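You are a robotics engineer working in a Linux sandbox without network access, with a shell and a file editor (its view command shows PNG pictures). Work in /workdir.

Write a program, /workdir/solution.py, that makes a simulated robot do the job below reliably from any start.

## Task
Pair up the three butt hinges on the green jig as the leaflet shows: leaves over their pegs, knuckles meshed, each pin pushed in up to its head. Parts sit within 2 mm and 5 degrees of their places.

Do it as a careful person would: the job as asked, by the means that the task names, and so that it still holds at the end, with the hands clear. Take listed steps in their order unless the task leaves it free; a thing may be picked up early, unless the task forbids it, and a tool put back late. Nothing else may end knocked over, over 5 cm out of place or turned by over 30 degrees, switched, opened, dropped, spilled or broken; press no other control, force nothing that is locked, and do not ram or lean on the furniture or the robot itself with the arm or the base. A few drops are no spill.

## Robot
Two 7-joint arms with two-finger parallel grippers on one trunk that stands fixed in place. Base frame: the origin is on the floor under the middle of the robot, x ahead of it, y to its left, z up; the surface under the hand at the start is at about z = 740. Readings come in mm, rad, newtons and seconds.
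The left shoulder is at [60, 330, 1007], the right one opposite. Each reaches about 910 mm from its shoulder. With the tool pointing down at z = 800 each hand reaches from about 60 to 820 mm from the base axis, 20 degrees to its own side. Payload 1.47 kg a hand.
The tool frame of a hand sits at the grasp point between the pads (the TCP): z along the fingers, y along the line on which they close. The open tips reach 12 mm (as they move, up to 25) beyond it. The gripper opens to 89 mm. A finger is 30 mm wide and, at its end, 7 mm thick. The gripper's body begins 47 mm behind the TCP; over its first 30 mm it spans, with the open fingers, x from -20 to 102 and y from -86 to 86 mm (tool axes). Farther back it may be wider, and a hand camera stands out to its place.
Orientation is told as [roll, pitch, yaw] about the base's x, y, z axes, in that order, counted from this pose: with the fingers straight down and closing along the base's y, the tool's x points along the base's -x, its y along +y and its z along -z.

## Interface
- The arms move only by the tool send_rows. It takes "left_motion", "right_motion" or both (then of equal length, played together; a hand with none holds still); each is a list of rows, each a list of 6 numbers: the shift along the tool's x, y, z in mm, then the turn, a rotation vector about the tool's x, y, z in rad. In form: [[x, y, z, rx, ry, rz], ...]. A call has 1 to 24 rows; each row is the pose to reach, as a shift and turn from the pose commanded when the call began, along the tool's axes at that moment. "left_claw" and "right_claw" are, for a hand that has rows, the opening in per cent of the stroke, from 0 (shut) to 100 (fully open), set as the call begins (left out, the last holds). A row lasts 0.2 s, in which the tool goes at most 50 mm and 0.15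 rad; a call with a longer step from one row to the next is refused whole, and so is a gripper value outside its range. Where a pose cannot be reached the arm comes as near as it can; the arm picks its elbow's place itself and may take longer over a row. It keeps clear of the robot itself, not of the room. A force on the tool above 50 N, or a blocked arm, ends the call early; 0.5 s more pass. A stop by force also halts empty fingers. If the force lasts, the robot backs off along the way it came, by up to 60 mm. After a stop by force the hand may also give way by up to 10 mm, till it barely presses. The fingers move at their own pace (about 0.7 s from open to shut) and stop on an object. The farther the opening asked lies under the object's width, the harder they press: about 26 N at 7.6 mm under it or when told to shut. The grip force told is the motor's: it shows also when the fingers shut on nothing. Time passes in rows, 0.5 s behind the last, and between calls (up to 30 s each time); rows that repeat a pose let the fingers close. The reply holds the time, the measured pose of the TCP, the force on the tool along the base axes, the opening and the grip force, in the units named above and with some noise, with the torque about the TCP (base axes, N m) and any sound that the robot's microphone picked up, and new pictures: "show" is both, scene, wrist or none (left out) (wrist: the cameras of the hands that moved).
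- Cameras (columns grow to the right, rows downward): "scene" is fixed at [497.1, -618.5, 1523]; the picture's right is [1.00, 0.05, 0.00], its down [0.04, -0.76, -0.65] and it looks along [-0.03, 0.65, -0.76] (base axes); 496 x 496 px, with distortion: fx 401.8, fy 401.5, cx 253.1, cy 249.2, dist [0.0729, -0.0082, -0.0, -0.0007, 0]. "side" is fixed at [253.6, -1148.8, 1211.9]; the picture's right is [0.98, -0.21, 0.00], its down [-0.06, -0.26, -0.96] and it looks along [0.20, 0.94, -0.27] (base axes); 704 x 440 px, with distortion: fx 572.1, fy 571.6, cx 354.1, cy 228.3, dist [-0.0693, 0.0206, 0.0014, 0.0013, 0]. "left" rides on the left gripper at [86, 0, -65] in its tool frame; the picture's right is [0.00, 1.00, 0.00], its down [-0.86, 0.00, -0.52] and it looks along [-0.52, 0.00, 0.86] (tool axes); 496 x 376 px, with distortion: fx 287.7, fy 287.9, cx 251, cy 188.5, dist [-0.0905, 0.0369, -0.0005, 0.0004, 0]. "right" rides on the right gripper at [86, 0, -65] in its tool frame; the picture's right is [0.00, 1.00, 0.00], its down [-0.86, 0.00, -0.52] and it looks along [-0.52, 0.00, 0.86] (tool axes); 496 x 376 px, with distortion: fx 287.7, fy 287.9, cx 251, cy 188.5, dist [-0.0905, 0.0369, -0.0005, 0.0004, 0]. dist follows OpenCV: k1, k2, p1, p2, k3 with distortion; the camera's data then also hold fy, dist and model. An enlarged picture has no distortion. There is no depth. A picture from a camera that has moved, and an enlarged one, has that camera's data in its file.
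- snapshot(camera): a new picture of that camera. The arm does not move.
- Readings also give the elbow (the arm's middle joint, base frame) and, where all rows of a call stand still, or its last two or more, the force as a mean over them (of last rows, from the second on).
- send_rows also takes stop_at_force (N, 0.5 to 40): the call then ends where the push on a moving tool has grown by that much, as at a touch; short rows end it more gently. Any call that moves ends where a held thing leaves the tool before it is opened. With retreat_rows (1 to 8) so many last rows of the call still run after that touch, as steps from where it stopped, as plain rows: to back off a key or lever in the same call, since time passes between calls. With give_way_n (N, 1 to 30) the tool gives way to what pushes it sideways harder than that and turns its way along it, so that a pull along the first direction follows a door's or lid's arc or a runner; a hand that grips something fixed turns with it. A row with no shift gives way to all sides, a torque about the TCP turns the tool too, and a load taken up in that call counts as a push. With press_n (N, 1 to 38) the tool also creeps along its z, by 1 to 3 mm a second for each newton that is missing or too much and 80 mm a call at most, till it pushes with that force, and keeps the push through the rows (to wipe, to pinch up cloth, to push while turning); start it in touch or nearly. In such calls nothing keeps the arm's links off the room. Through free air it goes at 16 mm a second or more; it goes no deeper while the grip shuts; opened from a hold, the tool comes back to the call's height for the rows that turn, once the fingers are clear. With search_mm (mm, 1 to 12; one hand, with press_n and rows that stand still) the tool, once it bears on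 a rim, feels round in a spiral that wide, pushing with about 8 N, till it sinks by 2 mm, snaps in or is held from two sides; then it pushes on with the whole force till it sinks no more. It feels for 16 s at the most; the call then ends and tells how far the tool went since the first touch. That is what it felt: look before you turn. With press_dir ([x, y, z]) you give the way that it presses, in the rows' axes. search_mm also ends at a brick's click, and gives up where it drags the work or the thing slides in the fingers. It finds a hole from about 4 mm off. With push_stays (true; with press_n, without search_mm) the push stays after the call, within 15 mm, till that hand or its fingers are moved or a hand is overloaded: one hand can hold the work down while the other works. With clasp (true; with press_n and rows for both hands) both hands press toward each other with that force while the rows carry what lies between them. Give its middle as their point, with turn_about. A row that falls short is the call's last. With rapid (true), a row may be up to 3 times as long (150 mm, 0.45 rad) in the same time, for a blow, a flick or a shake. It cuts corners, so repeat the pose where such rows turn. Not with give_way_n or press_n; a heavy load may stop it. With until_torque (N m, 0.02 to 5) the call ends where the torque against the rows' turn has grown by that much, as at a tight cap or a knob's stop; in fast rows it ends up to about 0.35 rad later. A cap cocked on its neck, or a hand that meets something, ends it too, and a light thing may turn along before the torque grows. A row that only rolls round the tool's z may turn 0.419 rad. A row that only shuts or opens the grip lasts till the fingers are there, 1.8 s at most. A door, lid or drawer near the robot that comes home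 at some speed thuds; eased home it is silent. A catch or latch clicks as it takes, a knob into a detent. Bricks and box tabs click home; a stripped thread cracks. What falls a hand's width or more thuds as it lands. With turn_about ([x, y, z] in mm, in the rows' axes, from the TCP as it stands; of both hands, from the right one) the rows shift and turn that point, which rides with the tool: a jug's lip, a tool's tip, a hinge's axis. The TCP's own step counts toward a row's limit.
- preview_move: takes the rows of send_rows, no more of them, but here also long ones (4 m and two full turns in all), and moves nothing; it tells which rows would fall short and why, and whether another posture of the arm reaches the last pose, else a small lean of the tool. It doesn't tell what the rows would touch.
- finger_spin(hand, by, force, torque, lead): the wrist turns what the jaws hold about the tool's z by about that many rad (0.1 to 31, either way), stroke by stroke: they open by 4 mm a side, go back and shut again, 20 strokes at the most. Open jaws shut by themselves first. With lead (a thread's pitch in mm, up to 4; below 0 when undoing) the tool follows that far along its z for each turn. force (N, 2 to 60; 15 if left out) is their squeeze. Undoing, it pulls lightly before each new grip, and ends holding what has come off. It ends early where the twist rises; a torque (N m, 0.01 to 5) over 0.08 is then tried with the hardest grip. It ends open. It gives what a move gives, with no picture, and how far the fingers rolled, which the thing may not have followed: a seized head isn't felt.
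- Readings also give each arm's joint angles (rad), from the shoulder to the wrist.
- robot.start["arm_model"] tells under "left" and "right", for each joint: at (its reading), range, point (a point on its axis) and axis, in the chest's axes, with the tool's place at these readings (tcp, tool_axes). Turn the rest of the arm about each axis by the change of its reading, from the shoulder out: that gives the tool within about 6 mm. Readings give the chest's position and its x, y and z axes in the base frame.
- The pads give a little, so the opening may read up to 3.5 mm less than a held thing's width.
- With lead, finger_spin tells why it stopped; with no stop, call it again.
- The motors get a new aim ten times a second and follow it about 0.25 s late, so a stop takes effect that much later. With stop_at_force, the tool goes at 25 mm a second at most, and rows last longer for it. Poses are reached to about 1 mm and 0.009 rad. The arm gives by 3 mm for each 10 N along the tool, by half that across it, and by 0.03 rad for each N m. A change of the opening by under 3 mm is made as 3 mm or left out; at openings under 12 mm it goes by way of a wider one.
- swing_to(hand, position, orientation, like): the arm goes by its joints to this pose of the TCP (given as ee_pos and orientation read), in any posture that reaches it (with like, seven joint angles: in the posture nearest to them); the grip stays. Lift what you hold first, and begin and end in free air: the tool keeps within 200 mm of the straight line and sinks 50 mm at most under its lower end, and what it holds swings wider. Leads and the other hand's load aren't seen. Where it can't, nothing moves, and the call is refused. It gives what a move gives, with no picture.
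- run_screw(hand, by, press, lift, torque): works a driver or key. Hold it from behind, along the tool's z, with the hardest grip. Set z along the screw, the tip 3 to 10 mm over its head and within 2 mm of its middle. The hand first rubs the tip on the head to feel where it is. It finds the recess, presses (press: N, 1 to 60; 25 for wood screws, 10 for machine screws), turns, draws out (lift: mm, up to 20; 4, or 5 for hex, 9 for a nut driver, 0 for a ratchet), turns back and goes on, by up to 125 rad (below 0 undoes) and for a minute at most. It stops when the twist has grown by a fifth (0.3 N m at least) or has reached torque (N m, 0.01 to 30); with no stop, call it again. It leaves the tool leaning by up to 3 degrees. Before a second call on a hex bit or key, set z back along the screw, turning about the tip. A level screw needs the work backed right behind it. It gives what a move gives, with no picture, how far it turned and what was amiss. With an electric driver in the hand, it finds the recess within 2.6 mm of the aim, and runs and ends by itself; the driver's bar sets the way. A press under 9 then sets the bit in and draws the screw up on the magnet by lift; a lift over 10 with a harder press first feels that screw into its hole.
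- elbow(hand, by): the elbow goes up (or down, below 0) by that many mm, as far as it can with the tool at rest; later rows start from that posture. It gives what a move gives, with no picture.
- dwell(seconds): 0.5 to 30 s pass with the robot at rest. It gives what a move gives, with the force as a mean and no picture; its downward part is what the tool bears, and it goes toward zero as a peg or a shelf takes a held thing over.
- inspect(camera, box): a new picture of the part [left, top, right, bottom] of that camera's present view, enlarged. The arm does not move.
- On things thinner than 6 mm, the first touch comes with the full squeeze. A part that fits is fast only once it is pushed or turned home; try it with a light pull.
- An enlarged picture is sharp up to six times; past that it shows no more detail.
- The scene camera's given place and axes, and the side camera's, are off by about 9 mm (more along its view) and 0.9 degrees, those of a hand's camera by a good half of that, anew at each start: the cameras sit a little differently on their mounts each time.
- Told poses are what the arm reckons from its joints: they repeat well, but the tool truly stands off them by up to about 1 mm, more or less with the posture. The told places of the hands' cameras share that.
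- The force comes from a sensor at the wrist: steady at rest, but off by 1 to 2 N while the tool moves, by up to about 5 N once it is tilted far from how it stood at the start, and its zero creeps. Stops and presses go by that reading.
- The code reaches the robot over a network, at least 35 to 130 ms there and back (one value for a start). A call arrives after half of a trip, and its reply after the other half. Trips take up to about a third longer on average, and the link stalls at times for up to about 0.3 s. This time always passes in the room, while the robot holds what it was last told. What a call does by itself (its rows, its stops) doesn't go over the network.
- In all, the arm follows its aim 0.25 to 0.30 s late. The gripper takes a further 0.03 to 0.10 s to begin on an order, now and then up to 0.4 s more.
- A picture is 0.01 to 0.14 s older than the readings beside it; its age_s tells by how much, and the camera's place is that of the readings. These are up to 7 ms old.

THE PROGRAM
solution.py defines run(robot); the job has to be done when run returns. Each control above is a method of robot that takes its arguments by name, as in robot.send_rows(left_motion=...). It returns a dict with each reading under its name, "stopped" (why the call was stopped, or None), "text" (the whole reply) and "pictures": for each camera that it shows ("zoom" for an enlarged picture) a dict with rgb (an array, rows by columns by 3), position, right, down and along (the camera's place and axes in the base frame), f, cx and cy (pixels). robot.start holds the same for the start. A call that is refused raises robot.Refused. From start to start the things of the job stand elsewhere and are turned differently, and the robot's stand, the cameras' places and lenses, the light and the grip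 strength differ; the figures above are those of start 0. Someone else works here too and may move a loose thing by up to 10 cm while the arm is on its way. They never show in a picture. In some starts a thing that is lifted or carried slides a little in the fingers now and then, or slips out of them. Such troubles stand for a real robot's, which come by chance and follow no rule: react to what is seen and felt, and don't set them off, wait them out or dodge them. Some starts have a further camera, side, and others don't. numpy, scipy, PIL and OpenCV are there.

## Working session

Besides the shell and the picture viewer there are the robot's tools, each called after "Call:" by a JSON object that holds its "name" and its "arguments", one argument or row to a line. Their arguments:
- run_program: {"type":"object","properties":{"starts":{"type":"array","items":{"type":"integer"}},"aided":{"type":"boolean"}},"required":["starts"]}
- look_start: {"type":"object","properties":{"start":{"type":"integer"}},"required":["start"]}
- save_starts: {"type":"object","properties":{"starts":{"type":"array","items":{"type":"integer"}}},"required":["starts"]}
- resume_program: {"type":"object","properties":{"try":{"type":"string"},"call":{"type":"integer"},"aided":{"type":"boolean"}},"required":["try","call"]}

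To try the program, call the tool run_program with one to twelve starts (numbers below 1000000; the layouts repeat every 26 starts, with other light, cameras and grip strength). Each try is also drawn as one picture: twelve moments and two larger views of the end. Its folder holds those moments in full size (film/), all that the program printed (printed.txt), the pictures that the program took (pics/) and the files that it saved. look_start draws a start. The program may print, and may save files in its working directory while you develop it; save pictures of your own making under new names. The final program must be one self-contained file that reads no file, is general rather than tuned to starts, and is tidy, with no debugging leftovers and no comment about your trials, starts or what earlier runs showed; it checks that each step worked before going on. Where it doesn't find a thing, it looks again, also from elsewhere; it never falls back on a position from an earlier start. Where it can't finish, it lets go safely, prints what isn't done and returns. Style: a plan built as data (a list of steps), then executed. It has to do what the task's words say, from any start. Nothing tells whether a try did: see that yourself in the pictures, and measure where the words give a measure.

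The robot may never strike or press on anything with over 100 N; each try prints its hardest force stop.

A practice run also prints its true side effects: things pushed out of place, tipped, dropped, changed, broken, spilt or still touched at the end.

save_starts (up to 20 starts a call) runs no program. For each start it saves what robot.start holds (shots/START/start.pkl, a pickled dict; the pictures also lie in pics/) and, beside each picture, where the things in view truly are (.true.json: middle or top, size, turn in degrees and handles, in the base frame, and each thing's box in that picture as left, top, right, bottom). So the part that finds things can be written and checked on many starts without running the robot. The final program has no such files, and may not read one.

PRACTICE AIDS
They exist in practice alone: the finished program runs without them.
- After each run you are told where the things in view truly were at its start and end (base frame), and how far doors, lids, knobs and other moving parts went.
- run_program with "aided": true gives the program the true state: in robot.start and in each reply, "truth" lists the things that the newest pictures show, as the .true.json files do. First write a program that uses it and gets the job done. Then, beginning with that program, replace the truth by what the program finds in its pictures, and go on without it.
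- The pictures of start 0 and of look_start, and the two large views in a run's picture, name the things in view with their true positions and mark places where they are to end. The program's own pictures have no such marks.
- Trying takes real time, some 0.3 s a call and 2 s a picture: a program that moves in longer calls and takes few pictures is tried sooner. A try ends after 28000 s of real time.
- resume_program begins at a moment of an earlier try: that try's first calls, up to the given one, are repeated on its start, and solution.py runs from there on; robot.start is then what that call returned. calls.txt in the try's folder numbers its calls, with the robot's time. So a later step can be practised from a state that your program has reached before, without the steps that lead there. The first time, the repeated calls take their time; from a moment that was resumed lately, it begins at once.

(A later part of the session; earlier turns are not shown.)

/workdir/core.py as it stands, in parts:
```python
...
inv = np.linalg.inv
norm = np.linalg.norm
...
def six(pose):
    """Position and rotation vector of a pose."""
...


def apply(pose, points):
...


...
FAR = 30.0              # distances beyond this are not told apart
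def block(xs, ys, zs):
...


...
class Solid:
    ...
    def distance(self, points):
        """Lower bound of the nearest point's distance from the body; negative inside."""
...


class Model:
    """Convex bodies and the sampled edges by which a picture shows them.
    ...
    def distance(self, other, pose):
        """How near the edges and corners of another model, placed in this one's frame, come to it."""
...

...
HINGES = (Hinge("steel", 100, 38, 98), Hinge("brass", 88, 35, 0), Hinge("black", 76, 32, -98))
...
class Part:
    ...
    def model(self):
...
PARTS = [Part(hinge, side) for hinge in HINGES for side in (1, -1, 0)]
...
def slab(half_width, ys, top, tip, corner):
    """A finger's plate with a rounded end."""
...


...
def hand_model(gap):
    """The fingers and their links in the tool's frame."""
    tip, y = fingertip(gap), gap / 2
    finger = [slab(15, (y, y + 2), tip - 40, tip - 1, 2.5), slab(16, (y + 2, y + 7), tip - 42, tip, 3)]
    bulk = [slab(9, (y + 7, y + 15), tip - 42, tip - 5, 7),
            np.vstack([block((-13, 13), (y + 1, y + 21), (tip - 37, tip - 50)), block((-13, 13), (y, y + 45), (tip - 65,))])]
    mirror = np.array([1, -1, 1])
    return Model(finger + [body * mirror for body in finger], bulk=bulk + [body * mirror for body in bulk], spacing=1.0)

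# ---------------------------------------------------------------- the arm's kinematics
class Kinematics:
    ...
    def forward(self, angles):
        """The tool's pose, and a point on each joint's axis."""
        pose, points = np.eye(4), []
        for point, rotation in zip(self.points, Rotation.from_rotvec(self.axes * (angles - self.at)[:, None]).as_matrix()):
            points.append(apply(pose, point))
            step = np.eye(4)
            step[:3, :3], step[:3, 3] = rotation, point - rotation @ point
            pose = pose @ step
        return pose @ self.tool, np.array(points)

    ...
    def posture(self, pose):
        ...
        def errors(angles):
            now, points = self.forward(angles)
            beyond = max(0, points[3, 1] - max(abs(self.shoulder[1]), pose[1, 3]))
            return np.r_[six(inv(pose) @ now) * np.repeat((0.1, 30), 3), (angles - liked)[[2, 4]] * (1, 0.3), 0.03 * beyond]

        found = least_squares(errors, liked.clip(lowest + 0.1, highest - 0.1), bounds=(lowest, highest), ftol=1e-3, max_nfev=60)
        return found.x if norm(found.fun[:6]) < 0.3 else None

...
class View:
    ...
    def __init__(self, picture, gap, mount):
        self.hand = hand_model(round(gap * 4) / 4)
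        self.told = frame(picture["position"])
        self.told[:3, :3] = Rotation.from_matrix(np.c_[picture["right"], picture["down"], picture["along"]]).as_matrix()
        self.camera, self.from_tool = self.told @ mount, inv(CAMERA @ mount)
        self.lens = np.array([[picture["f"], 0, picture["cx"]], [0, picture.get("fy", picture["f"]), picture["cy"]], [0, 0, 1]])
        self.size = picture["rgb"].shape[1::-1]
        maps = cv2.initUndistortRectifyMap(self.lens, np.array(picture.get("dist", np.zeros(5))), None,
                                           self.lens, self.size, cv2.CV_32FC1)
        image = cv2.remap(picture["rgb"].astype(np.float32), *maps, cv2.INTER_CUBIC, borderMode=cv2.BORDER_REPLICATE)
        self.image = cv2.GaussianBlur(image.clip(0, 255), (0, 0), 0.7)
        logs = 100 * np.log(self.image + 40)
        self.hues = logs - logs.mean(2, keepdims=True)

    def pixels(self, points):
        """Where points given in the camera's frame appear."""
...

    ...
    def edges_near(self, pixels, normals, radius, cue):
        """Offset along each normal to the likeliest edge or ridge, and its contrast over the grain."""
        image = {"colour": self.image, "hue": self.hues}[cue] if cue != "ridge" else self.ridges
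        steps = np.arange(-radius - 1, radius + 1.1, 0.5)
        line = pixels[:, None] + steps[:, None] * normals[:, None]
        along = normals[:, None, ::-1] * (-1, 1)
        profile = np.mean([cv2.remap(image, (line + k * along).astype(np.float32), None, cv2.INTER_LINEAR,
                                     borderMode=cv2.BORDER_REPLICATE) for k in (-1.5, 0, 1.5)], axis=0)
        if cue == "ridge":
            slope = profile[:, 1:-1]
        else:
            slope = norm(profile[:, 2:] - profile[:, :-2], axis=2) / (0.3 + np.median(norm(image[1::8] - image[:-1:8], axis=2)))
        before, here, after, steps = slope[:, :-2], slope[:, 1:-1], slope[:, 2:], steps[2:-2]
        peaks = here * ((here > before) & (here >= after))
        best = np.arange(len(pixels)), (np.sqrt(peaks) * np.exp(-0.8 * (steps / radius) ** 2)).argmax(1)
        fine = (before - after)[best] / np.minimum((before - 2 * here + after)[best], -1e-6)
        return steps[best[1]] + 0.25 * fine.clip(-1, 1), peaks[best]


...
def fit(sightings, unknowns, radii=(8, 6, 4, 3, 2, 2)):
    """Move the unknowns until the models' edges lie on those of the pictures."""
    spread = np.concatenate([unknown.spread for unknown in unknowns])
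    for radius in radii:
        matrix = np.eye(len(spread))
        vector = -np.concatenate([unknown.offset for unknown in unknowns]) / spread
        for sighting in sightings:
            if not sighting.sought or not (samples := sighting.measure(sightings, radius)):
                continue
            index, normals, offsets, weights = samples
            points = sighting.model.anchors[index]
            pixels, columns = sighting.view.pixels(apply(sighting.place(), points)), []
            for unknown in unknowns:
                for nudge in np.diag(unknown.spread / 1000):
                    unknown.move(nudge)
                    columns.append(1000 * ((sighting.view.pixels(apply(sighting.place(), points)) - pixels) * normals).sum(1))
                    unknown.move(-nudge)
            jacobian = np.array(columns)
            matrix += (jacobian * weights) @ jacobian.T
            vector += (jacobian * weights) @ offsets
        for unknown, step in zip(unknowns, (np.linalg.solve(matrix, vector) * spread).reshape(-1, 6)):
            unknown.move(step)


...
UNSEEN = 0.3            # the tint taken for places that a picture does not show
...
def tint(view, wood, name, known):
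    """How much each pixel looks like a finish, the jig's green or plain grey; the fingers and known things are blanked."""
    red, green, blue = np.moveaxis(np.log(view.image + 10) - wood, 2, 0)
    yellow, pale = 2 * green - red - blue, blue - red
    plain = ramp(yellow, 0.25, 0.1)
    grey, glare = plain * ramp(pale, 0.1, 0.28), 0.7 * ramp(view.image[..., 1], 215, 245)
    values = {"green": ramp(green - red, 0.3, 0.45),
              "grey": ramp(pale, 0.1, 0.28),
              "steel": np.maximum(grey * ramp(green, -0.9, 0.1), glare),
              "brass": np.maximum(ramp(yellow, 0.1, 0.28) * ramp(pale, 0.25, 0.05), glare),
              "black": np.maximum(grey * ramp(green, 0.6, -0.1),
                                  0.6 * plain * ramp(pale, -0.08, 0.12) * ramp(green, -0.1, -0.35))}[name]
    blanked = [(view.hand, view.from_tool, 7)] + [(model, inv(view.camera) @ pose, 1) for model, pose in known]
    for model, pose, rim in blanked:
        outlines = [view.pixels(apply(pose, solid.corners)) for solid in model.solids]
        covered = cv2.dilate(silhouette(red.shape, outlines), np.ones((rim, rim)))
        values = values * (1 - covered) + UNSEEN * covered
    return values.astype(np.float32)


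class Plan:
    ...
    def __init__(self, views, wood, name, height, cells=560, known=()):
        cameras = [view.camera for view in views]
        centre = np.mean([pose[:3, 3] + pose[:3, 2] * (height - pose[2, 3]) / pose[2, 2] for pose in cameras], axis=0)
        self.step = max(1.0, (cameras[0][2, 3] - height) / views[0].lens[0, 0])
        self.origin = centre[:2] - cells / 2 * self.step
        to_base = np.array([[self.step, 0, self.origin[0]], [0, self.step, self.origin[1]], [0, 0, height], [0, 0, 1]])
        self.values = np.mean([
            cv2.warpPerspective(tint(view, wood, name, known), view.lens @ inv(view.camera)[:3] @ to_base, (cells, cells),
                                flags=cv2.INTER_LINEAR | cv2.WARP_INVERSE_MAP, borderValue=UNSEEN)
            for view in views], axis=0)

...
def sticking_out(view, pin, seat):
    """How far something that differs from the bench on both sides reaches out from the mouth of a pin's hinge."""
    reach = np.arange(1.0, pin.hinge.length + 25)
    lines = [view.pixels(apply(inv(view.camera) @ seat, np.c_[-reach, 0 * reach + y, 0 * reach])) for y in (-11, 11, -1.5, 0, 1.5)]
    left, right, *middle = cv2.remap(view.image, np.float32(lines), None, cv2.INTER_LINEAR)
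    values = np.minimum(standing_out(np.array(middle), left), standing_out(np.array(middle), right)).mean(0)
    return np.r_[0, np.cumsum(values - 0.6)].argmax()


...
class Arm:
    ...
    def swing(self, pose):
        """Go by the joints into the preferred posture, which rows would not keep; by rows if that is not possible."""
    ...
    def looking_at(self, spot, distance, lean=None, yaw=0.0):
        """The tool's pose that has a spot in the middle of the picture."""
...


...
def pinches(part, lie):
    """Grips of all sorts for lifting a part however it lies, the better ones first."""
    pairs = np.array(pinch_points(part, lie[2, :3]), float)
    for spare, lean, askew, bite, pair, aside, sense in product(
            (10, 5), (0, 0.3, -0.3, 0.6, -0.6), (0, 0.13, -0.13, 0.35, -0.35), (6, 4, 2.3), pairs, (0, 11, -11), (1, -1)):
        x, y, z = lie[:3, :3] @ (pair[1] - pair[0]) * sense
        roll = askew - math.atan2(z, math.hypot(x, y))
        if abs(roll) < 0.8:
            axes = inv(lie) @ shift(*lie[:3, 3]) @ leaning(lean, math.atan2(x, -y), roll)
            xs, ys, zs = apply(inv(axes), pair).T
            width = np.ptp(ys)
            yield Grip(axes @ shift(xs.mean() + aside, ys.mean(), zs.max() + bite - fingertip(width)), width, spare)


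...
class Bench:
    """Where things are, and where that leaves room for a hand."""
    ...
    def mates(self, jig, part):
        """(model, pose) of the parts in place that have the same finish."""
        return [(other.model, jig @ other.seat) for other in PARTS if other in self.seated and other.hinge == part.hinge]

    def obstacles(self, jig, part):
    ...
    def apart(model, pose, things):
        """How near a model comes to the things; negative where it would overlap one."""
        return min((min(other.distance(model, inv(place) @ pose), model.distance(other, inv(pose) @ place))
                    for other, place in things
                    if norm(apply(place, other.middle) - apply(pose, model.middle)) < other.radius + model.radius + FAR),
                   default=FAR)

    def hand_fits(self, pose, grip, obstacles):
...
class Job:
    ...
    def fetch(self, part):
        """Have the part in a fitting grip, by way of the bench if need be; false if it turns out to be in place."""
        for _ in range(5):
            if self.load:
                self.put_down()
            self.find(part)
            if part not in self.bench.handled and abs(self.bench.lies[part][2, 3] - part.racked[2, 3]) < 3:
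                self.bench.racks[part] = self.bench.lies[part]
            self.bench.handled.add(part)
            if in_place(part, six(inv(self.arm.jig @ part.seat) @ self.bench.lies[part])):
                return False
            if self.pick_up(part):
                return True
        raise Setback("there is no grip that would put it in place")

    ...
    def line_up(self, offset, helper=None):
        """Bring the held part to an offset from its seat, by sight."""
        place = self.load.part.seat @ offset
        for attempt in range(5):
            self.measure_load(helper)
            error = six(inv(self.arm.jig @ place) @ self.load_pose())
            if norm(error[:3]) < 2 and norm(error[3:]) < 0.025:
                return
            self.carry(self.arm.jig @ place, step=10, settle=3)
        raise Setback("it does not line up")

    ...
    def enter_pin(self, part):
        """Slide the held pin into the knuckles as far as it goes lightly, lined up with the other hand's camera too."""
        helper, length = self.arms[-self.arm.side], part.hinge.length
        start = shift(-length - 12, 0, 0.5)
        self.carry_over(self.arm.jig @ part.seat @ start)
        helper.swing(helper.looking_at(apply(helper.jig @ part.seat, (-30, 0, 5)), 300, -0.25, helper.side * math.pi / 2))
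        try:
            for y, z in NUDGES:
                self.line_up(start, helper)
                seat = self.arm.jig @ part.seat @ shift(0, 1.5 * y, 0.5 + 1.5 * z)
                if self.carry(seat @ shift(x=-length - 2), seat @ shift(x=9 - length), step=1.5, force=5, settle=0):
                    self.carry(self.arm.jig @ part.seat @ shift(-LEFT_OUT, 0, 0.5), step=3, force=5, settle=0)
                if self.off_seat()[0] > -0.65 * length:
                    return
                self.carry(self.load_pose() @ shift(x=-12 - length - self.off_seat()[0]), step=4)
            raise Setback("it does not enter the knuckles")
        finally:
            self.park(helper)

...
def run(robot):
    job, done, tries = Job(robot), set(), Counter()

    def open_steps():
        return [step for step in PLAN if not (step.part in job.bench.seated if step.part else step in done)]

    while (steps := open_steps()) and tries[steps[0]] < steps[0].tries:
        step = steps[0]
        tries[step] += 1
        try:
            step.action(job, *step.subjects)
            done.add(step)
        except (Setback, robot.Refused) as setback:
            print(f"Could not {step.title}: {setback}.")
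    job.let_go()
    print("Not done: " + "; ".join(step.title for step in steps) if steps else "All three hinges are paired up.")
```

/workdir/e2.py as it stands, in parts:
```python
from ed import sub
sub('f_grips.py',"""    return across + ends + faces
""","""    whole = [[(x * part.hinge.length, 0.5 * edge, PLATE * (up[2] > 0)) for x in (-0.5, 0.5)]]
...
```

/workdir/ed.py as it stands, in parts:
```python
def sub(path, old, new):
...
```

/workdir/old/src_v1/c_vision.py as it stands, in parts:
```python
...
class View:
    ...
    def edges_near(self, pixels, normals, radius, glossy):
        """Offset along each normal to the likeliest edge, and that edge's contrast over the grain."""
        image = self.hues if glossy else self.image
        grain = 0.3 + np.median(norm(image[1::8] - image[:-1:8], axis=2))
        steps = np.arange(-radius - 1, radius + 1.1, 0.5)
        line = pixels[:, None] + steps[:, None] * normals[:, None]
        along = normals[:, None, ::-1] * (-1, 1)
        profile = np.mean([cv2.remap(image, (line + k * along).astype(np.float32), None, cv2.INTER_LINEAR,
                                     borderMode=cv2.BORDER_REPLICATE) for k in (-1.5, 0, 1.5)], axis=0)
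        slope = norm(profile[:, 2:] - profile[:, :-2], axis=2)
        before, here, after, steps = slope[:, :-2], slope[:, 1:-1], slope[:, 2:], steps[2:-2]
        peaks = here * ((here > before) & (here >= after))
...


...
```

```bash
cd /workdir; python - <<'E'
from ed import sub
sub('a_geometry.py','''    bulk = [slab(9, (y + 7, y + 15), tip - 42, tip - 5, 7),
            np.vstack([block((-13, 13), (y + 1, y + 21), (tip - 37, tip - 50)), block((-13, 13), (y, y + 45), (tip - 65,))])]
    mirror = np.array([1, -1, 1])
    return Model(finger + [body * mirror for body in finger], bulk=bulk + [body * mirror for body in bulk], spacing=1.0)
''','''    links = block((-13, 13), (y + 1, y + 21), (tip - 37, tip - 50)), block((-13, 13), (y, y + 45), (tip - 65,))
    bulk = [slab(9, (y + 7, y + 15), tip - 42, tip - 5, 7), np.vstack(links)]
    finger, bulk = (bodies + [body * (1, -1, 1) for body in bodies] for bodies in (finger, bulk))
    return Model(finger, bulk=bulk, spacing=1.0)

''')
sub('b_arm.py','''        for point, rotation in zip(self.points, Rotation.from_rotvec(self.axes * (angles - self.at)[:, None]).as_matrix()):
''','''        rotations = Rotation.from_rotvec(self.axes * (angles - self.at)[:, None]).as_matrix()
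        for point, rotation in zip(self.points, rotations):
''')
sub('b_arm.py','''            return np.r_[six(inv(pose) @ now) * np.repeat((0.1, 30), 3), (angles - liked)[[2, 4]] * (1, 0.3), 0.03 * beyond]

        found = least_squares(errors, liked.clip(lowest + 0.1, highest - 0.1), bounds=(lowest, highest), ftol=1e-3, max_nfev=60)
''','''            off = six(inv(pose) @ now) * np.repeat((0.1, 30), 3)
            return np.r_[off, (angles - liked)[[2, 4]] * (1, 0.3), 0.03 * beyond]

        first = liked.clip(lowest + 0.1, highest - 0.1)
        found = least_squares(errors, first, bounds=(lowest, highest), ftol=1e-3, max_nfev=60)
''')
sub('c_vision.py','''        self.lens = np.array([[picture["f"], 0, picture["cx"]], [0, picture.get("fy", picture["f"]), picture["cy"]], [0, 0, 1]])
''','''        self.lens = np.array([[picture["f"], 0, picture["cx"]],
                              [0, picture.get("fy", picture["f"]), picture["cy"]], [0, 0, 1]])
''')
sub('c_vision.py','''            slope = norm(profile[:, 2:] - profile[:, :-2], axis=2) / (0.3 + np.median(norm(image[1::8] - image[:-1:8], axis=2)))
''','''            grain = 0.3 + np.median(norm(image[1::8] - image[:-1:8], axis=2))
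            slope = norm(profile[:, 2:] - profile[:, :-2], axis=2) / grain
''')
sub('c_vision.py','''                    columns.append(1000 * ((sighting.view.pixels(apply(sighting.place(), points)) - pixels) * normals).sum(1))
''','''                    moves = sighting.view.pixels(apply(sighting.place(), points)) - pixels
                    columns.append(1000 * (moves * normals).sum(1))
''')
sub('d_search.py','''"""How much each pixel looks like a finish, the jig's green or plain grey; the fingers and known things are blanked."""''','''"""How much each pixel looks like a finish, the jig's green or plain grey; fingers and known things are blanked."""''')
sub('d_search.py','''            cv2.warpPerspective(tint(view, wood, name, known), view.lens @ inv(view.camera)[:3] @ to_base, (cells, cells),
                                flags=cv2.INTER_LINEAR | cv2.WARP_INVERSE_MAP, borderValue=UNSEEN)
''','''            cv2.warpPerspective(tint(view, wood, name, known), view.lens @ inv(view.camera)[:3] @ to_base,
                                (cells, cells), flags=cv2.INTER_LINEAR | cv2.WARP_INVERSE_MAP, borderValue=UNSEEN)
''')
sub('d_search.py','''    lines = [view.pixels(apply(inv(view.camera) @ seat, np.c_[-reach, 0 * reach + y, 0 * reach])) for y in (-11, 11, -1.5, 0, 1.5)]
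''','''    lines = [view.pixels(apply(inv(view.camera) @ seat, block(-reach, (y,), (0,)))) for y in (-11, 11, -1.5, 0, 1.5)]
''')
sub('f_grips.py','''            (10, 5), (0, 0.3, -0.3, 0.6, -0.6), (0, 0.13, -0.13, 0.35, -0.35), (6, 4, 2.3), pairs, (0, 11, -11), (1, -1)):
''','''            (10, 5), (0, 0.3, -0.3, 0.6, -0.6), (0, 0.13, -0.13, 0.35, -0.35), (6, 4, 2.3),
            pairs, (0, 11, -11), (1, -1)):
''')
sub('f_grips.py','''        return [(other.model, jig @ other.seat) for other in PARTS if other in self.seated and other.hinge == part.hinge]
''','''        return [(mate.model, jig @ mate.seat) for mate in PARTS if mate in self.seated and mate.hinge == part.hinge]
''')
sub('f_grips.py','''        return min((min(other.distance(model, inv(place) @ pose), model.distance(other, inv(pose) @ place))
                    for other, place in things
                    if norm(apply(place, other.middle) - apply(pose, model.middle)) < other.radius + model.radius + FAR),
                   default=FAR)
''','''        middle, reach = apply(pose, model.middle), model.radius + FAR
        return min((min(other.distance(model, inv(place) @ pose), model.distance(other, inv(pose) @ place))
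                    for other, place in things if norm(apply(place, other.middle) - middle) < other.radius + reach),
                   default=FAR)
''')
sub('g_job.py','''        helper.swing(helper.looking_at(apply(helper.jig @ part.seat, (-30, 0, 5)), 300, -0.25, helper.side * math.pi / 2))
''','''        mouth = apply(helper.jig @ part.seat, (-30, 0, 5))
        helper.swing(helper.looking_at(mouth, 300, -0.25, helper.side * math.pi / 2))
''')
sub('g_job.py','for attempt in range(5):','for _ in range(5):')
sub('h_plan.py','except (Setback, robot.Refused) as setback:','except (Setback, robot.Refused, ArithmeticError, ValueError) as setback:')
E
./mk.sh; python -c "import core; print(len(core.hand_model(20).points))"; awk 'length>120' core.py; grep -n -B3 "^# -----" core.py | grep -v "^--" | awk 'NR%4==1||NR%4==2||NR%4==3' | grep -v -- "-$" | cut -c1-100
cat > src/z_far.py <<'E'

# ======== development: the right arm does not reach the steel hinge
_fg=Bench.fitting_grip
def fitting_grip(self,arm,part): return None if arm.side<0 and part.hinge is HINGES[0] else _fg(self,arm,part)
Bench.fitting_grip=fitting_grip
E
./mk.sh src/z_dev.py src/z_far.py; for r in runs/029* runs/024*; do grep -m1 " wall" $r/dev.txt; done
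```

```text
1336
18-from scipy.spatial import ConvexHull
19-from scipy.spatial.transform import Rotation
62-    return turn(z=yaw) @ turn(x=roll) @ turn(y=-lean) @ turn(x=math.pi)
168-    return apply(pose, model.corners)[:, 2].min()
306-LEAFLET = Model([np.vstack([block((145, 400), (-220, 220), (0,)), block((290, 400), (-220, 220),
307-PARTS = [Part(hinge, side) for hinge in HINGES for side in (1, -1, 0)]
337-    return Model(finger, bulk=bulk, spacing=1.0)
396-        heights = [apply(self.forward(angles)[0], corners)[:, 2].min() for angles in np.linspace
397-        return min(heights[0], heights[-1]) - min(heights)
558-    fit(jigs + hands, [mount, jig] + slips, (4, 3, 2, 2))
559-    return min(seen.support for seen in jigs), mount.pose, jig.pose
657-    return ys[(ys > jig[1, 3] + 280) & (greyness > 0.9 * UNSEEN)].min(initial=ys[-1])
757-        return shift(*spot) @ leaning(lean, yaw) @ shift(*-apply(CAMERA, (0, 0, distance)))
877-    return pose @ turn(x=-math.atan2(pose[2, 1], pose[2, 2]))
1007-        raise Setback("there is no clear place on the bench")
1527-    return norm(moves[:, :2], axis=1).max() < 2.2 and -5 < moves[:, 2].min() and moves[:, 2].ma
  wall inf jig (664 -10 740 h0 p0 r0) d inf
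  wall inf jig (615 -10 740 h-0 p0 r-0) d inf
  wall inf jig (614 90 740 h-0 p0 r0) d inf
  wall inf jig (714 39 740 h-0 p0 r-0) d inf
  wall inf jig (664 -60 740 h-0 p0 r-0) d inf
  wall inf jig (663 38 740 h-0 p-0 r-0) d inf
  wall inf jig (614 -11 740 h-0 p-0 r-0) d inf
  wall inf jig (664 -61 740 h0 p0 r0) d inf
  wall inf jig (664 -10 740 h0 p-0 r0) d inf
```

Call:
{"name": "run_program", "arguments": {
  "starts": [59,57],
  "aided": true
}}

```text
start 59: the program ran to its end; ended at 987 s after 644 calls; force stops 0; side effects: none; picture: runs/045_start59/film.png
truly, at the start (base frame, mm): steel three-knuckle leaf middle [580.0, 228.0, 768.0], turned 124.0 degrees; steel two-knuckle leaf middle [586.0, -152.0, 768.0], turned -95.0 degrees; steel button-head pin middle [737.0, -145.0, 765.0], turned -80.0 degrees; brass three-knuckle leaf middle [499.0, 347.0, 768.0], turned 124.0 degrees; brass two-knuckle leaf middle [580.0, -224.0, 768.0], turned -95.0 degrees; brass button-head pin middle [739.0, -195.0, 765.0], turned -80.0 degrees; black three-knuckle leaf middle [540.0, 288.0, 768.0], turned 124.0 degrees; black two-knuckle leaf middle [592.0, -80.0, 768.0], turned -95.0 degrees; black button-head pin middle [742.0, -245.0, 765.0], turned -80.0 degrees; parts board middle [586.0, -152.0, 751.0], turned -95.0 degrees; grooved roller middle [579.0, -450.0, 748.0], turned -90.0 degrees; pin cradle middle [737.0, -195.0, 752.0], turned -80.0 degrees; parts board middle [540.0, 288.0, 751.0], turned -56.0 degrees
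truly, at the end (base frame, mm): steel three-knuckle leaf middle [714.0, 204.0, 780.0], turned 90.0 degrees; steel two-knuckle leaf middle [714.0, 172.0, 780.0], turned -90.0 degrees; steel button-head pin middle [708.0, 188.0, 780.0], turned -90.0 degrees; brass three-knuckle leaf middle [708.0, 105.0, 780.0], turned 90.0 degrees; brass two-knuckle leaf middle [708.0, 76.0, 780.0], turned -90.0 degrees; brass button-head pin middle [701.0, 90.0, 780.0], turned -90.0 degrees; black three-knuckle leaf middle [702.0, 5.0, 780.0], turned 90.0 degrees; black two-knuckle leaf middle [702.0, -21.0, 780.0], turned -90.0 degrees; black button-head pin middle [648.0, -8.0, 779.0], turned -92.0 degrees; parts board middle [540.0, 288.0, 751.0], turned -56.0 degrees; parts board middle [586.0, -152.0, 751.0], turned -95.0 degrees; grooved roller middle [579.0, -450.0, 748.0], turned -90.0 degrees; grooved roller middle [564.0, -525.0, 748.0], turned -90.0 degrees
Could not lay the steel two-knuckle leaf over its pegs: it slipped out of the fingers.
Could not push the black pin in up to its head: it slipped out of the fingers.
Could not push the black pin in up to its head: it does not line up.
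Could not push the black pin in up to its head: it does not line up.
Could not push the black pin in up to its head: the fingers met something.
Could not push the black pin in up to its head: the fingers met something.
Could not push the black pin in up to its head: the black pin is not in its place.
Could not push the black pin in up to its head: the black pin is not in its place.
Could not push the black pin in up to its head: the black pin is not in its place.
Not done: push the black pin in up to its head; inspect the steel hinge; inspect the brass hinge

start 57: the program ran to its end; ended at 650 s after 420 calls; force stops 0; side effects: none; picture: runs/045_start57/film.png
truly, at the start (base frame, mm): steel three-knuckle leaf middle [700.0, 321.0, 768.0], turned 70.0 degrees; steel two-knuckle leaf middle [600.0, -262.0, 768.0], turned -66.0 degrees; steel button-head pin middle [754.0, -176.0, 765.0], turned -90.0 degrees; brass three-knuckle leaf middle [749.0, 457.0, 768.0], turned 70.0 degrees; brass two-knuckle leaf middle [630.0, -328.0, 768.0], turned -66.0 degrees; brass button-head pin middle [749.0, -226.0, 765.0], turned -90.0 degrees; black three-knuckle leaf middle [724.0, 389.0, 768.0], turned 70.0 degrees; black two-knuckle leaf middle [571.0, -197.0, 768.0], turned -66.0 degrees; black button-head pin middle [743.0, -276.0, 765.0], turned -90.0 degrees; grooved roller middle [614.0, -575.0, 748.0], turned -90.0 degrees; grooved roller middle [619.0, -650.0, 748.0], turned -90.0 degrees; brass wire guide middle [609.0, -735.0, 756.0], turned -90.0 degrees; grooved roller middle [629.0, -500.0, 748.0], turned -90.0 degrees; grooved roller middle [699.0, -545.0, 748.0], turned -90.0 degrees; grooved roller middle [704.0, -625.0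, 748.0], turned -90.0 degrees
truly, at the end (base frame, mm): steel three-knuckle leaf middle [764.0, 154.0, 780.0], turned 90.0 degrees; steel two-knuckle leaf middle [764.0, 122.0, 780.0], turned -90.0 degrees; steel button-head pin middle [758.0, 138.0, 780.0], turned -90.0 degrees; brass three-knuckle leaf middle [758.0, 55.0, 780.0], turned 90.0 degrees; brass two-knuckle leaf middle [758.0, 25.0, 780.0], turned -90.0 degrees; brass button-head pin middle [751.0, 40.0, 780.0], turned -90.0 degrees; black three-knuckle leaf middle [752.0, -45.0, 780.0], turned 91.0 degrees; black two-knuckle leaf middle [752.0, -71.0, 780.0], turned -90.0 degrees; black button-head pin middle [746.0, -58.0, 780.0], turned -89.0 degrees; parts board middle [600.0, -262.0, 751.0], turned -66.0 degrees; grooved roller middle [629.0, -500.0, 748.0], turned -90.0 degrees
Could not lay the steel two-knuckle leaf over its pegs: the fingers met something.
All three hinges are paired up.
```

```bash
cd /workdir; sed -n '/== push the black pin/,$p' runs/045_start59/dev.txt | cut -c1-210 | head -150
```

```text
== push the black pin in up to its head call 402 t 673.2
   f449 recognise [0.1 0.2 -0.3|-0 1 2] (713 -251 765 h10 p-0 r-0) sup 0.89/1.0 0.88/1.0
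  RECOG c409 black pin q 0.93 v2 (713 -251 765 h10 p-0 r0) truth-est [-1.6  0.7  0.3] yaw -0 tilt 11
  GRIP right fitting_grip yaw 0.18 lean 0.75 roll -0.00 width 13 spare 10 ease 1.00
   f451 grasp [-0.2 0.2 -0.2|-0 -0 -2]  sup 0.90/1.0
   c414 grasp r [ 695.9 -253.4  784.6] err [-0.4 0.6 0.5|-3 -2 2] F [-1.1, -0.4, 0.9] gap 22.8  
   c415 gap 12.7 F [-1.1, -0.3, 1.0] 
   SLIDE c417 carry black button-head pin [ -4.2  -0.1 -44.1] tilt 12 -> 11 at [738.0, -245.0, 765.0] gap 0.0
   STOP c417 send_rows stopped in row 3 (right hand): the held thing left the tool; the commanded pose is now the measured one
   c417 carry_low r [ 696.2 -253.6  828.7] err [0.2 0.1 0.1|-0 -0 -0] F [-1.1, -0.5, 0.7] gap 0.0 stopped in row 3 (right hand): the held thing left the tool; the commanded pose is now the SHORT
   c418 gap 22.8 F [-0.9, -0.3, 0.8] 
SETBACK c418 push the black pin in up to its head : Setback it slipped out of the fingers
== push the black pin in up to its head call 418 t 692.5
   f452 recognise [0.4 0.5 -0.9|0 1 -1] (709 -251 764 h10 p-0 r-0) sup 0.88/1.0 0.90/1.0
  RECOG c425 black pin q 0.93 v2 (709 -251 764 h10 p-0 r0) truth-est [-1.9  0.5  0.9] yaw 0 tilt 11
   f454 confirm [-0.0 0.0 1.6|-0 1 -0] (709 -251 766 h10 p-0 r-0) sup 0.89/1.0 0.90/1.0 0.94/1.0 0.96/1.0
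   f455 confirm [-0.0 0.0 0.0|0 0 -0] (709 -251 766 h10 p-0 r0) sup 0.89/1.0 0.90/1.0 0.94/1.0 0.96/1.0
   f456 confirm [-0.0 -0.0 0.0|0 0 -0] (709 -251 766 h10 p-0 r0) sup 0.89/1.0 0.90/1.0 0.94/1.0 0.96/1.0
  RECOG c432 black pin q 0.92 v4 (709 -251 766 h10 p-0 r-0) truth-est [-1.9  0.5 -0.7] yaw 0 tilt 11
  GRIP right fitting_grip yaw 0.17 lean 0.75 roll -0.00 width 13 spare 10 ease 1.00
   f457 grasp [-0.1 0.4 -0.6|0 2 -1]  sup 0.92/1.0
   c438 grasp r [ 692.9 -253.2  784.9] err [0.2 0.2 0.1|7 9 -3] F [-1.1, -0.6, 1.0] gap 23.2  
   c439 gap 12.7 F [-1.1, -1.0, 1.1] 
   c441 CROSS r dip 16 z 828 [ 0.76 -1.97  0.2   1.47]
   f462 measure_load [-0.1 -0.2 -0.8|-2 -2 -2] [0.2 -0.1 0.0|2 2 -3] [0.2 0.5 0.4|-0 3 -13]  sup 0.87/0.3 1.00/0.1 0.77/0.5 0.62/0.7 0.75/0.3 0.74/0.7 0.74/0.8 0.85/0.2 0.94/0.3 0.87/0.6 0.60/0.3 0.75/0.9 0.76/
  HELD c445 [0.2 0.5 0.4|-1 3 -13] sups 90 86 82 truth-est [-1.6  0.1 -0.4] yaw -0 tilt 11 
   f467 measure_load [0.4 0.1 0.1|1 -2 -0] [0.2 -0.0 0.1|1 2 -3] [-0.3 0.0 3.8|0 42 1]  sup 0.75/0.3 0.89/0.2 0.77/0.4 0.68/0.3 0.70/0.4 0.78/0.4 0.86/0.2 0.83/0.3 0.88/0.6 0.67/0.3 0.74/0.9 0.78/0.8 0.82/0.9 0
  HELD c448 [-0.3 0.0 3.8|8 42 0] sups 67 62 67 truth-est [-1.8  0.3 -3. ] yaw 0 tilt 12 SLID
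   f472 measure_load [-0.0 0.1 0.1|1 -1 1] [0.2 -0.1 0.1|1 2 -3] [-0.0 0.1 0.5|0 17 -2]  sup 0.71/0.3 0.87/0.3 0.75/0.4 0.58/0.3 0.78/0.5 0.80/0.5 0.86/0.2 0.87/0.3 0.88/0.6 0.70/0.3 0.74/0.9 0.77/0.8 0.83/0.9 
  HELD c451 [-0.0 0.1 0.5|7 17 -2] sups 72 63 75 truth-est [-0.8  0.1 -2.9] yaw -0 tilt 12 
   c452 enter_pin r [581.1  -9.3 793.9] err [-0.1 -0.8 -0.3|3 4 2] F [-1.0, -0.2, 0.4] gap 12.7  
   c453 enter_pin r [590.7  -8.8 794.1] err [-47.5 -0.2 -0.2|-0 -1 5] F [-1.6, -0.7, 0.7] gap 12.7 stopped in row 6 (right hand): the force on the tool changed by as much as was asked; the  SHORT
   f477 measure_load [0.1 -0.0 -0.1|0 -1 0] [0.3 -0.1 -0.0|2 2 -4] [-0.3 0.2 1.0|0 16 -1]  sup 0.70/0.3 0.85/0.3 0.74/0.4 0.70/0.3 0.65/0.5 0.79/0.5 0.85/0.2 0.86/0.3 0.88/0.6 0.66/0.3 0.73/0.9 0.80/0.8 0.71/0.
  HELD c456 [4.7 0.2 1.0|-1 16 -1] sups 67 60 74 truth-est [-6.2 -0.2 -3.5] yaw -1 tilt 12 SLID
   f482 measure_load [-0.0 0.0 -0.1|-0 -0 -1] [0.3 -0.1 -0.0|1 1 -4] [-0.2 -0.1 -1.8|-0 -58 3]  sup 0.71/0.3 0.82/0.3 0.74/0.4 0.73/0.3 0.68/0.5 0.78/0.4 0.85/0.2 0.86/0.3 0.88/0.6 0.72/0.3 0.72/0.9 0.80/0.8 0.
  HELD c459 [-5.2 -0.1 -1.8|4 -58 3] sups 57 68 62 truth-est [-0.3 -0.6 -3.1] yaw -1 tilt 13 SLID
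   f487 measure_load [0.0 -0.1 0.1|1 -1 0] [0.3 -0.1 0.0|1 1 -4] [0.1 0.0 0.5|0 43 2]  sup 0.72/0.3 0.88/0.2 0.77/0.4 0.72/0.3 0.71/0.4 0.73/0.4 0.85/0.2 0.80/0.3 0.87/0.6 0.66/0.3 0.73/0.9 0.78/0.8 0.70/0.9 0.
  HELD c462 [5.1 0.0 0.5|2 43 2] sups 72 63 79 truth-est [-5.3  0.2 -2.3] yaw -0 tilt 12 SLID
   f492 measure_load [0.1 0.0 -0.3|-0 -0 -0] [0.3 -0.1 0.0|1 2 -4] [0.6 0.2 1.3|-0 23 -5]  sup 0.76/0.3 0.78/0.2 0.76/0.4 0.72/0.3 0.64/0.4 0.79/0.4 0.83/0.2 0.87/0.3 0.88/0.6 0.66/0.3 0.71/0.9 0.77/0.8 0.67/0.
  HELD c465 [5.6 0.2 1.3|6 23 -5] sups 73 66 78 truth-est [-11.2  -0.4  -3.5] yaw -1 tilt 13 SLID
   f497 measure_load [0.1 -0.2 -0.1|-1 -1 0] [0.3 -0.1 0.0|1 1 -4] [0.0 0.0 -0.4|-0 -21 3]  sup 0.74/0.3 0.82/0.3 0.78/0.3 0.79/0.3 0.72/0.4 0.71/0.4 0.85/0.2 0.85/0.3 0.87/0.6 0.65/0.3 0.69/0.9 0.78/0.8 0.69/1
  HELD c468 [5.0 0.0 -0.4|-1 -21 3] sups 67 68 70 truth-est [-16.1   0.2  -3.7] yaw -1 tilt 14 SLID
SETBACK c470 push the black pin in up to its head : Setback it does not line up
== push the black pin in up to its head call 470 t 755.3
  PUTDOWN at (439 0 750 h0 p3 r-0) yaw -0.00 lean 0.80 roll -0.00
   c471 CROSS r dip 19 z 820 [ 0.95 -1.92  0.88  2.09]
   c474 set_down r [405.6  -0.7 768.6] err [-0.3 -0.1 8.8|-0 3 0] F [-1.3, -0.6, 1.1] gap 12.7 stopped in row 8 (right hand): the force on the tool changed by as much as was asked; the  SHORT
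   c475 gap 23.7 F [-1.6, -0.7, 1.5] 
   f498 recognise [-0.1 -0.3 -0.9|-0 1 15] (424 -0 746 h1 p-3 r0) sup 0.96/1.0 0.89/1.0
  RECOG c483 black pin q 0.97 v2 (424 -0 746 h1 p-3 r0) truth-est [-0.6  0.   0.9] yaw 0 tilt 11
   f500 confirm [0.2 0.1 1.6|-0 -1 1] (424 -0 747 h1 p-3 r0) sup 0.95/1.0 0.89/1.0 0.96/1.0 0.94/1.0
   f501 confirm [0.0 0.0 0.1|0 1 -1] (424 -0 747 h1 p-3 r-0) sup 0.94/1.0 0.81/1.0 0.97/1.0 0.94/1.0
   f502 confirm [0.0 0.0 0.1|0 1 -1] (424 -0 747 h1 p-3 r-0) sup 0.94/1.0 0.81/1.0 0.97/1.0 0.94/1.0
  RECOG c489 black pin q 0.93 v4 (424 -0 747 h1 p-3 r0) truth-est [-0.9 -0.1 -0.8] yaw 0 tilt 11
  GRIP right fitting_grip yaw 0.02 lean 0.70 roll -0.00 width 13 spare 10 ease 1.00
   f503 grasp [0.4 0.2 -0.7|0 2 -3]  sup 0.99/1.0
   c494 grasp r [412.5  -0.8 770.5] err [0.4 -0.5 0.6|-5 4 -1] F [-1.8, -0.2, 1.9] gap 22.8  
   c495 gap 12.7 F [-1.0, 0.8, 3.3] 
   c497 CROSS r dip 0 z 832 [ 0.4  -1.47  0.58  2.15]
   f508 measure_load [-0.4 0.5 0.5|-0 1 0] [0.3 -0.3 0.3|1 1 -4] [0.2 -0.3 0.0|-0 7 -9]  sup 0.81/0.3 1.00/0.1 0.80/0.5 0.64/0.7 0.79/0.3 0.68/0.8 0.74/0.8 0.85/0.2 0.87/0.3 0.88/0.6 0.69/0.3 0.69/0.9 0.78/0.8 
  HELD c501 [0.2 -0.3 0.0|2 7 -9] sups 92 83 80 truth-est [-1.7 -0.7 -0.3] yaw 1 tilt 11 
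   f513 measure_load [0.1 -0.1 0.1|1 -1 1] [0.3 -0.3 0.3|1 1 -4] [0.0 0.1 3.2|-0 22 -2]  sup 0.73/0.3 0.84/0.3 0.65/0.4 0.79/0.3 0.73/0.5 0.71/0.5 0.84/0.2 0.87/0.3 0.88/0.6 0.58/0.3 0.68/0.9 0.76/0.8 0.82/0.9 
  HELD c504 [0.0 0.1 3.2|7 22 -2] sups 61 63 63 truth-est [-2.  -0.2 -3. ] yaw 0 tilt 11 SLID
   f518 measure_load [-0.1 0.2 0.1|1 -0 1] [0.3 -0.3 0.3|1 1 -4] [0.0 0.0 1.0|0 10 -1]  sup 0.73/0.3 0.80/0.3 0.71/0.5 0.75/0.3 0.71/0.5 0.73/0.5 0.85/0.2 0.78/0.3 0.88/0.6 0.66/0.3 0.65/0.9 0.77/0.8 0.77/0.9 0
  HELD c507 [-5.0 0.0 1.0|0 10 -1] sups 68 73 67 truth-est [ 3.2 -0.  -3.5] yaw 0 tilt 11 SLID
   f523 measure_load [0.1 -0.2 -0.2|0 -0 -0] [0.3 -0.3 0.2|1 1 -4] [0.0 -0.1 -1.9|-0 -9 2]  sup 0.70/0.3 0.87/0.3 0.68/0.5 0.78/0.3 0.68/0.6 0.68/0.5 0.85/0.2 0.78/0.3 0.88/0.6 0.69/0.3 0.66/0.9 0.75/0.8 0.89/0
  HELD c510 [5.0 -0.1 -1.9|-3 -9 2] sups 68 77 81 truth-est [-1.6 -0.2 -1.9] yaw -0 tilt 11 SLID
   f528 measure_load [-0.0 0.2 0.2|1 -0 -0] [0.3 -0.3 0.3|1 1 -4] [-0.4 -0.0 1.5|0 1 -1]  sup 0.73/0.3 0.89/0.3 0.72/0.5 0.65/0.3 0.67/0.5 0.75/0.5 0.85/0.2 0.85/0.3 0.88/0.6 0.66/0.3 0.66/0.9 0.76/0.8 0.74/0.9
  HELD c513 [-5.4 -0.0 1.5|4 1 -1] sups 67 72 67 truth-est [ 4.  -0.1 -3.5] yaw 0 tilt 11 SLID
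SETBACK c515 push the black pin in up to its head : Setback it does not line up
== push the black pin in up to its head call 515 t 812.5
  PUTDOWN at (439 0 747 h0 p3 r-0) yaw -0.00 lean 0.80 roll -0.00
   c516 CROSS r dip 0 z 828 [ 0.36 -1.69  0.56  2.06]
   c519 set_down r [429.9   0.2 769.4] err [0.2 0.4 4.5|2 4 1] F [-1.2, -0.3, 1.0] gap 12.7 stopped in row 11 (right hand): the force on the tool changed by as much as was asked; the SHORT
   c520 gap 23.7 F [-1.3, -0.5, 0.9] 
   f530 recognise [0.6 -0.9 0.2|-0 0 8] (445 0 747 h0 p-3 r0) sup 0.99/1.0 0.95/1.0
  RECOG c528 black pin q 1.01 v2 (445 0 747 h0 p-3 r-0) truth-est [-0.7 -0.6 -0.2] yaw 1 tilt 11
   f532 confirm [0.0 -0.0 1.3|-0 8 -1] (445 0 748 h0 p-3 r-0) sup 0.98/1.0 0.95/1.0 0.89/1.0 0.97/1.0
   f533 confirm [-0.0 0.0 0.0|-0 0 -0] (445 0 748 h0 p-3 r-0) sup 0.98/1.0 0.95/1.0 0.89/1.0 0.97/1.0
   f534 confirm [-0.0 0.0 0.0|-0 0 -0] (445 0 748 h0 p-3 r-0) sup 0.98/1.0 0.94/1.0 0.89/1.0 0.97/1.0
  RECOG c534 black pin q 0.95 v4 (445 0 748 h0 p-3 r-0) truth-est [-0.7 -0.6 -1.3] yaw 1 tilt 11
  GRIP right fitting_grip yaw 0.01 lean 0.70 roll -0.00 width 13 spare 10 ease 1.00
   f535 grasp [0.2 -0.1 -0.9|0 3 -1]  sup 0.97/1.0
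   c539 grasp r [429.6   0.  770.5] err [0.3 -0.1 3.0|1 -2 -0] F [-1.4, -0.8, 1.5] gap 22.4 stopped in row 9 (right hand): the force on the tool changed by as much as was asked; the  SHORT
SETBACK c539 push the black pin in up to its head : Setback the fingers met something
== push the black pin in up to its head call 539 t 844.2
   f536 recognise [0.4 -1.0 -0.8|-0 1 7] (444 0 746 h0 p-3 r0) sup 0.96/1.0 0.95/1.0
  RECOG c546 black pin q 0.99 v2 (444 0 746 h0 p-3 r0) truth-est [-0.4 -0.6  0.8] yaw 1 tilt 11
   f538 confirm [0.2 -0.1 1.8|-0 -0 3] (445 0 747 h1 p-3 r0) sup 0.98/1.0 0.94/1.0 0.95/1.0 0.96/1.0
   f539 confirm [0.0 0.0 0.1|0 1 0] (445 0 748 h1 p-3 r0) sup 0.98/1.0 0.94/1.0 0.95/1.0 0.96/1.0
   f540 confirm [0.0 -0.0 0.0|-0 0 -0] (445 0 748 h1 p-3 r-0) sup 0.98/1.0 0.94/1.0 0.95/1.0 0.96/1.0
  RECOG c552 black pin q 0.95 v4 (445 0 748 h1 p-3 r0) truth-est [-0.8 -0.6 -1. ] yaw 0 tilt 11
  GRIP right fitting_grip yaw 0.01 lean 0.70 roll -0.00 width 13 spare 10 ease 1.00
   f541 grasp [0.3 0.1 -1.0|0 3 -3]  sup 0.98/1.0
   c557 grasp r [429.2   0.3 770.2] err [0.0 0.0 3.3|-4 5 -7] F [-1.5, -0.9, 1.9] gap 22.4 stopped in row 9 (right hand): the force on the tool changed by as much as was asked; the  SHORT
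SETBACK c557 push the black pin in up to its head : Setback the fingers met something
== push the black pin in up to its head call 557 t 866.8
   f542 recognise [0.5 -0.5 0.2|0 -1 6] (445 0 747 h0 p-3 r0) sup 0.93/1.0 0.98/1.0
  RECOG c564 black pin q 1.00 v2 (445 0 747 h0 p-3 r-0) truth-est [-0.6 -0.5 -0.3] yaw 1 tilt 11
   f544 confirm [0.2 -0.0 0.9|-0 4 1] (445 0 748 h0 p-3 r0) sup 0.97/1.0 0.98/1.0 0.82/1.0 0.96/1.0
   f545 confirm [0.0 -0.0 0.0|0 0 0] (445 0 748 h0 p-3 r0) sup 0.97/1.0 0.98/1.0 0.81/1.0 0.96/1.0
   f546 confirm [0.0 -0.0 0.0|0 0 0] (445 0 748 h0 p-3 r0) sup 0.97/1.0 0.98/1.0 0.81/1.0 0.96/1.0
  RECOG c570 black pin q 0.93 v4 (445 0 748 h0 p-3 r-0) truth-est [-0.9 -0.6 -1. ] yaw 1 tilt 11
  GRIP right fitting_grip yaw 0.01 lean 0.40 roll -0.00 width 13 spare 10 ease 1.00
   f547 grasp [-0.0 0.2 -0.8|0 1 -2]  sup 0.94/1.0
   c575 grasp r [435.2   0.4 770.9] err [0.0 -0.1 0.3|4 -0 2] F [-0.4, -0.2, 0.6] gap 23.7  
   c576 gap 12.7 F [-0.4, -0.1, 0.6] 
   c578 CROSS r dip 0 z 832 [-0.05 -0.69  0.41  1.38]
   SLIDE c579 carry_low black button-head pin [ 0.4 -0.2 -2.8] tilt 11 -> 11 at [607.0, -7.0, 805.0] gap 12.7
   f552 measure_load [-0.7 0.0 0.3|1 1 0] [0.4 -0.0 0.2|1 1 -4] [0.3 0.2 -1.2|-0 66 -1]  sup 0.76/0.2 0.76/0.2 0.64/0.3 0.45/0.3 0.55/0.4 0.80/0.3 0.87/0.2 0.89/0.2 0.86/0.5 0.57/0.2 0.70/0.9 0.78/0.8 0.88/0.9 
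  HELD c582 [0.3 0.2 -1.2|4 66 -1] sups 76 62 73 truth-est [-1.  -0.2 -0.4] yaw 0 tilt 11 SLID
   f557 measure_load [0.3 0.4 -0.1|0 1 1] [0.3 0.1 0.5|1 1 -4] [1.2 -0.0 2.8|-0 36 0]  sup 0.80/0.2 0.51/0.1 0.94/0.2 0.55/0.2 0.72/0.3 0.95/0.2 0.83/0.2 0.89/0.3 0.88/0.6 0.50/0.2 0.68/0.9 0.77/0.8 0.72/0.9 0.
  HELD c585 [6.2 -0.0 2.8|-4 36 0] sups 63 62 66 truth-est [-7.2 -0.7 -1.3] yaw -0 tilt 11 SLID
   f562 measure_load [-0.1 -0.3 0.1|-1 -1 -0] [0.3 0.1 0.5|1 1 -4] [0.6 -0.0 2.0|0 28 0]  sup 0.73/0.2 0.49/0.1 0.91/0.1 0.92/0.2 0.76/0.2 0.86/0.1 0.83/0.2 0.91/0.3 0.88/0.6 0.47/0.2 0.67/0.9 0.77/0.8 0.70/0.9
  HELD c588 [0.6 -0.0 2.0|3 28 0] sups 79 78 79 truth-est [-7.4 -0.1 -3.3] yaw -0 tilt 11 
   f567 measure_load [-0.1 -0.1 -0.0|0 1 0] [0.3 0.0 0.4|1 1 -4] [0.9 0.0 0.3|0 4 -0]  sup 0.68/0.2 0.82/0.1 0.92/0.1 0.76/0.2 0.66/0.2 0.66/0.1 0.84/0.2 0.90/0.3 0.87/0.6 0.45/0.2 0.69/0.9 0.76/0.8 0.69/1.0 0.
  HELD c591 [5.9 0.0 0.3|-1 4 -0] sups 69 68 75 truth-est [-13.9  -0.6  -3.7] yaw -1 tilt 11 SLID
   f572 measure_load [0.1 0.1 -0.2|-0 -1 0] [0.3 0.0 0.4|1 0 -4] [0.4 0.0 -0.7|0 -24 -1]  sup 0.72/0.2 0.97/0.1 0.85/0.2 0.96/0.1 0.62/0.1 0.84/0.2 0.89/0.3 0.88/0.6 0.50/0.2 0.67/0.9 0.77/0.8 0.74/1.0 0.73/1.0
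  HELD c594 [0.4 0.0 -0.7|-0 -24 -1] sups 74 70 64 truth-est [-14.3  -0.6  -3.5] yaw -1 tilt 11 
   c595 enter_pin r [570.4  -8.6 798.8] err [-0.8 -0.5 -0.2|-0 7 2] F [-1.4, 0.1, 0.3] gap 12.7  
   c596 enter_pin r [595.   -7.7 799.4] err [-33.2 0.4 0.1|-0 7 2] F [-1.1, -0.2, 0.4] gap 12.7 stopped in row 11 (right hand): the force on the tool changed by as much as was asked; the SHORT
   c598 gap 23.7 F [-0.9, -0.1, 0.9] 
   f574 seat_offset [0.1 -0.6 -0.1|-10 -9 6]  sup 0.79/0.9
  SEAT c603 black three-knuckle leaf [0.1 -0.6 -0.1|-10 -9 6] truth-est [-1.6 -0.1 -0.1] yaw -0 tilt 0
   f576 seat_offset [-1.5 0.0 2.0|7 -15 7]  sup 0.76/0.9
  SEAT c603 black two-knuckle leaf [-1.5 0.0 2.0|7 -15 7] truth-est [-1.8 -0.1 -0.2] yaw -0 tilt 0
   f578 seat_offset [0.6 0.1 -0.0|-0 -0 -0]  sup 0.75/0.8
   f579 seat_offset [0.0 0.1 -0.0|-0 -0 -0]  sup 0.80/0.8
   f580 seat_offset [-0.7 0.1 0.0|-0 -0 -0]  sup 0.77/0.8
   f581 seat_offset [-0.1 0.1 0.0|0 0 -0]  sup 0.68/0.8
  SEAT c603 black pin [-55.0 0.1 -0.0|-0 -0 -0] truth-est [-57.6   0.1  -2.4] yaw -1 tilt 12
   c607 push_home r [566.8  -8.4 793.8] err [-0.1 -0.3 0.5|-4 -2 4] F [-1.3, -0.6, 1.0] gap 0.0  
   TRUTH c608 black button-head pin [639.0, -8.0, 778.0] -91.0 -> [643.0, -7.0, 777.0] -93.0 tilt 12
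   c608 push_home r [577.   -6.3 790.5] err [-45.1 1.7 -2.7|-1 -16 -10] F [-2.6, -0.9, 1.3] gap 0.0 stopped in row 6 (right hand): the force on the tool changed by as much as was asked; the  SHORT
   f583 seat_offset [-0.9 -0.6 2.5|-10 1 15]  sup 0.70/0.9
  SEAT c613 black three-knuckle leaf [-0.9 -0.6 2.5|-10 1 15] truth-est [-1.8  0.1 -0.2] yaw -0 tilt 0
   f585 seat_offset [-0.3 -0.5 -0.5|4 -16 4]  sup 0.82/0.9
  SEAT c613 black two-knuckle leaf [-0.3 -0.5 -0.5|4 -16 4] truth-est [-2. -0. -0.] yaw -0 tilt 1
   f587 seat_offset [0.8 0.2 -0.0|0 -0 -1]  sup 0.72/0.7
   f588 seat_offset [0.4 0.2 -0.0|-0 -0 -1]  sup 0.80/0.7
   f589 seat_offset [-0.5 0.2 -0.0|-0 -0 -1]  sup 0.79/0.8
   f590 seat_offset [-0.7 0.2 0.0|-0 0 -1]  sup 0.67/0.7
  SEAT c613 black pin [-50.6 0.2 -0.0|-0 -0 -1] truth-est [-52.8   0.1  -2.2] yaw -1 tilt 12
SETBACK c613 push the black pin in up to its head : Setback the black pin is not in its place
== push the black pin in up to its head call 613 t 942.6
   f592 seat_offset [-0.9 -0.7 2.7|-13 7 15]  sup 0.76/0.9
  SEAT c617 black three-knuckle leaf [-0.9 -0.7 2.7|-13 7 15] truth-est [-1.6  0.2 -0.5] yaw -0 tilt 0
   f594 seat_offset [-1.1 -0.2 1.2|20 -23 5]  sup 0.83/0.9
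  SEAT c617 black two-knuckle leaf [-1.1 -0.2 1.2|20 -23 5] truth-est [-1.7  0.  -0.4] yaw -0 tilt 1
   f596 seat_offset [1.1 0.2 -0.0|-0 -0 -1]  sup 0.73/0.7
```

```bash
cd /workdir; python -c "
import cv2,numpy as np
ims=[cv2.imread('runs/045_start59/f%03d.jpg'%f) for f in (462,467)]
print(ims[0].shape)
cv2.imwrite('v/a.png',cv2.resize(np.vstack(ims),None,fx=.8,fy=.8,interpolation=cv2.INTER_AREA))"
```

```text
(740, 1984, 3)
```

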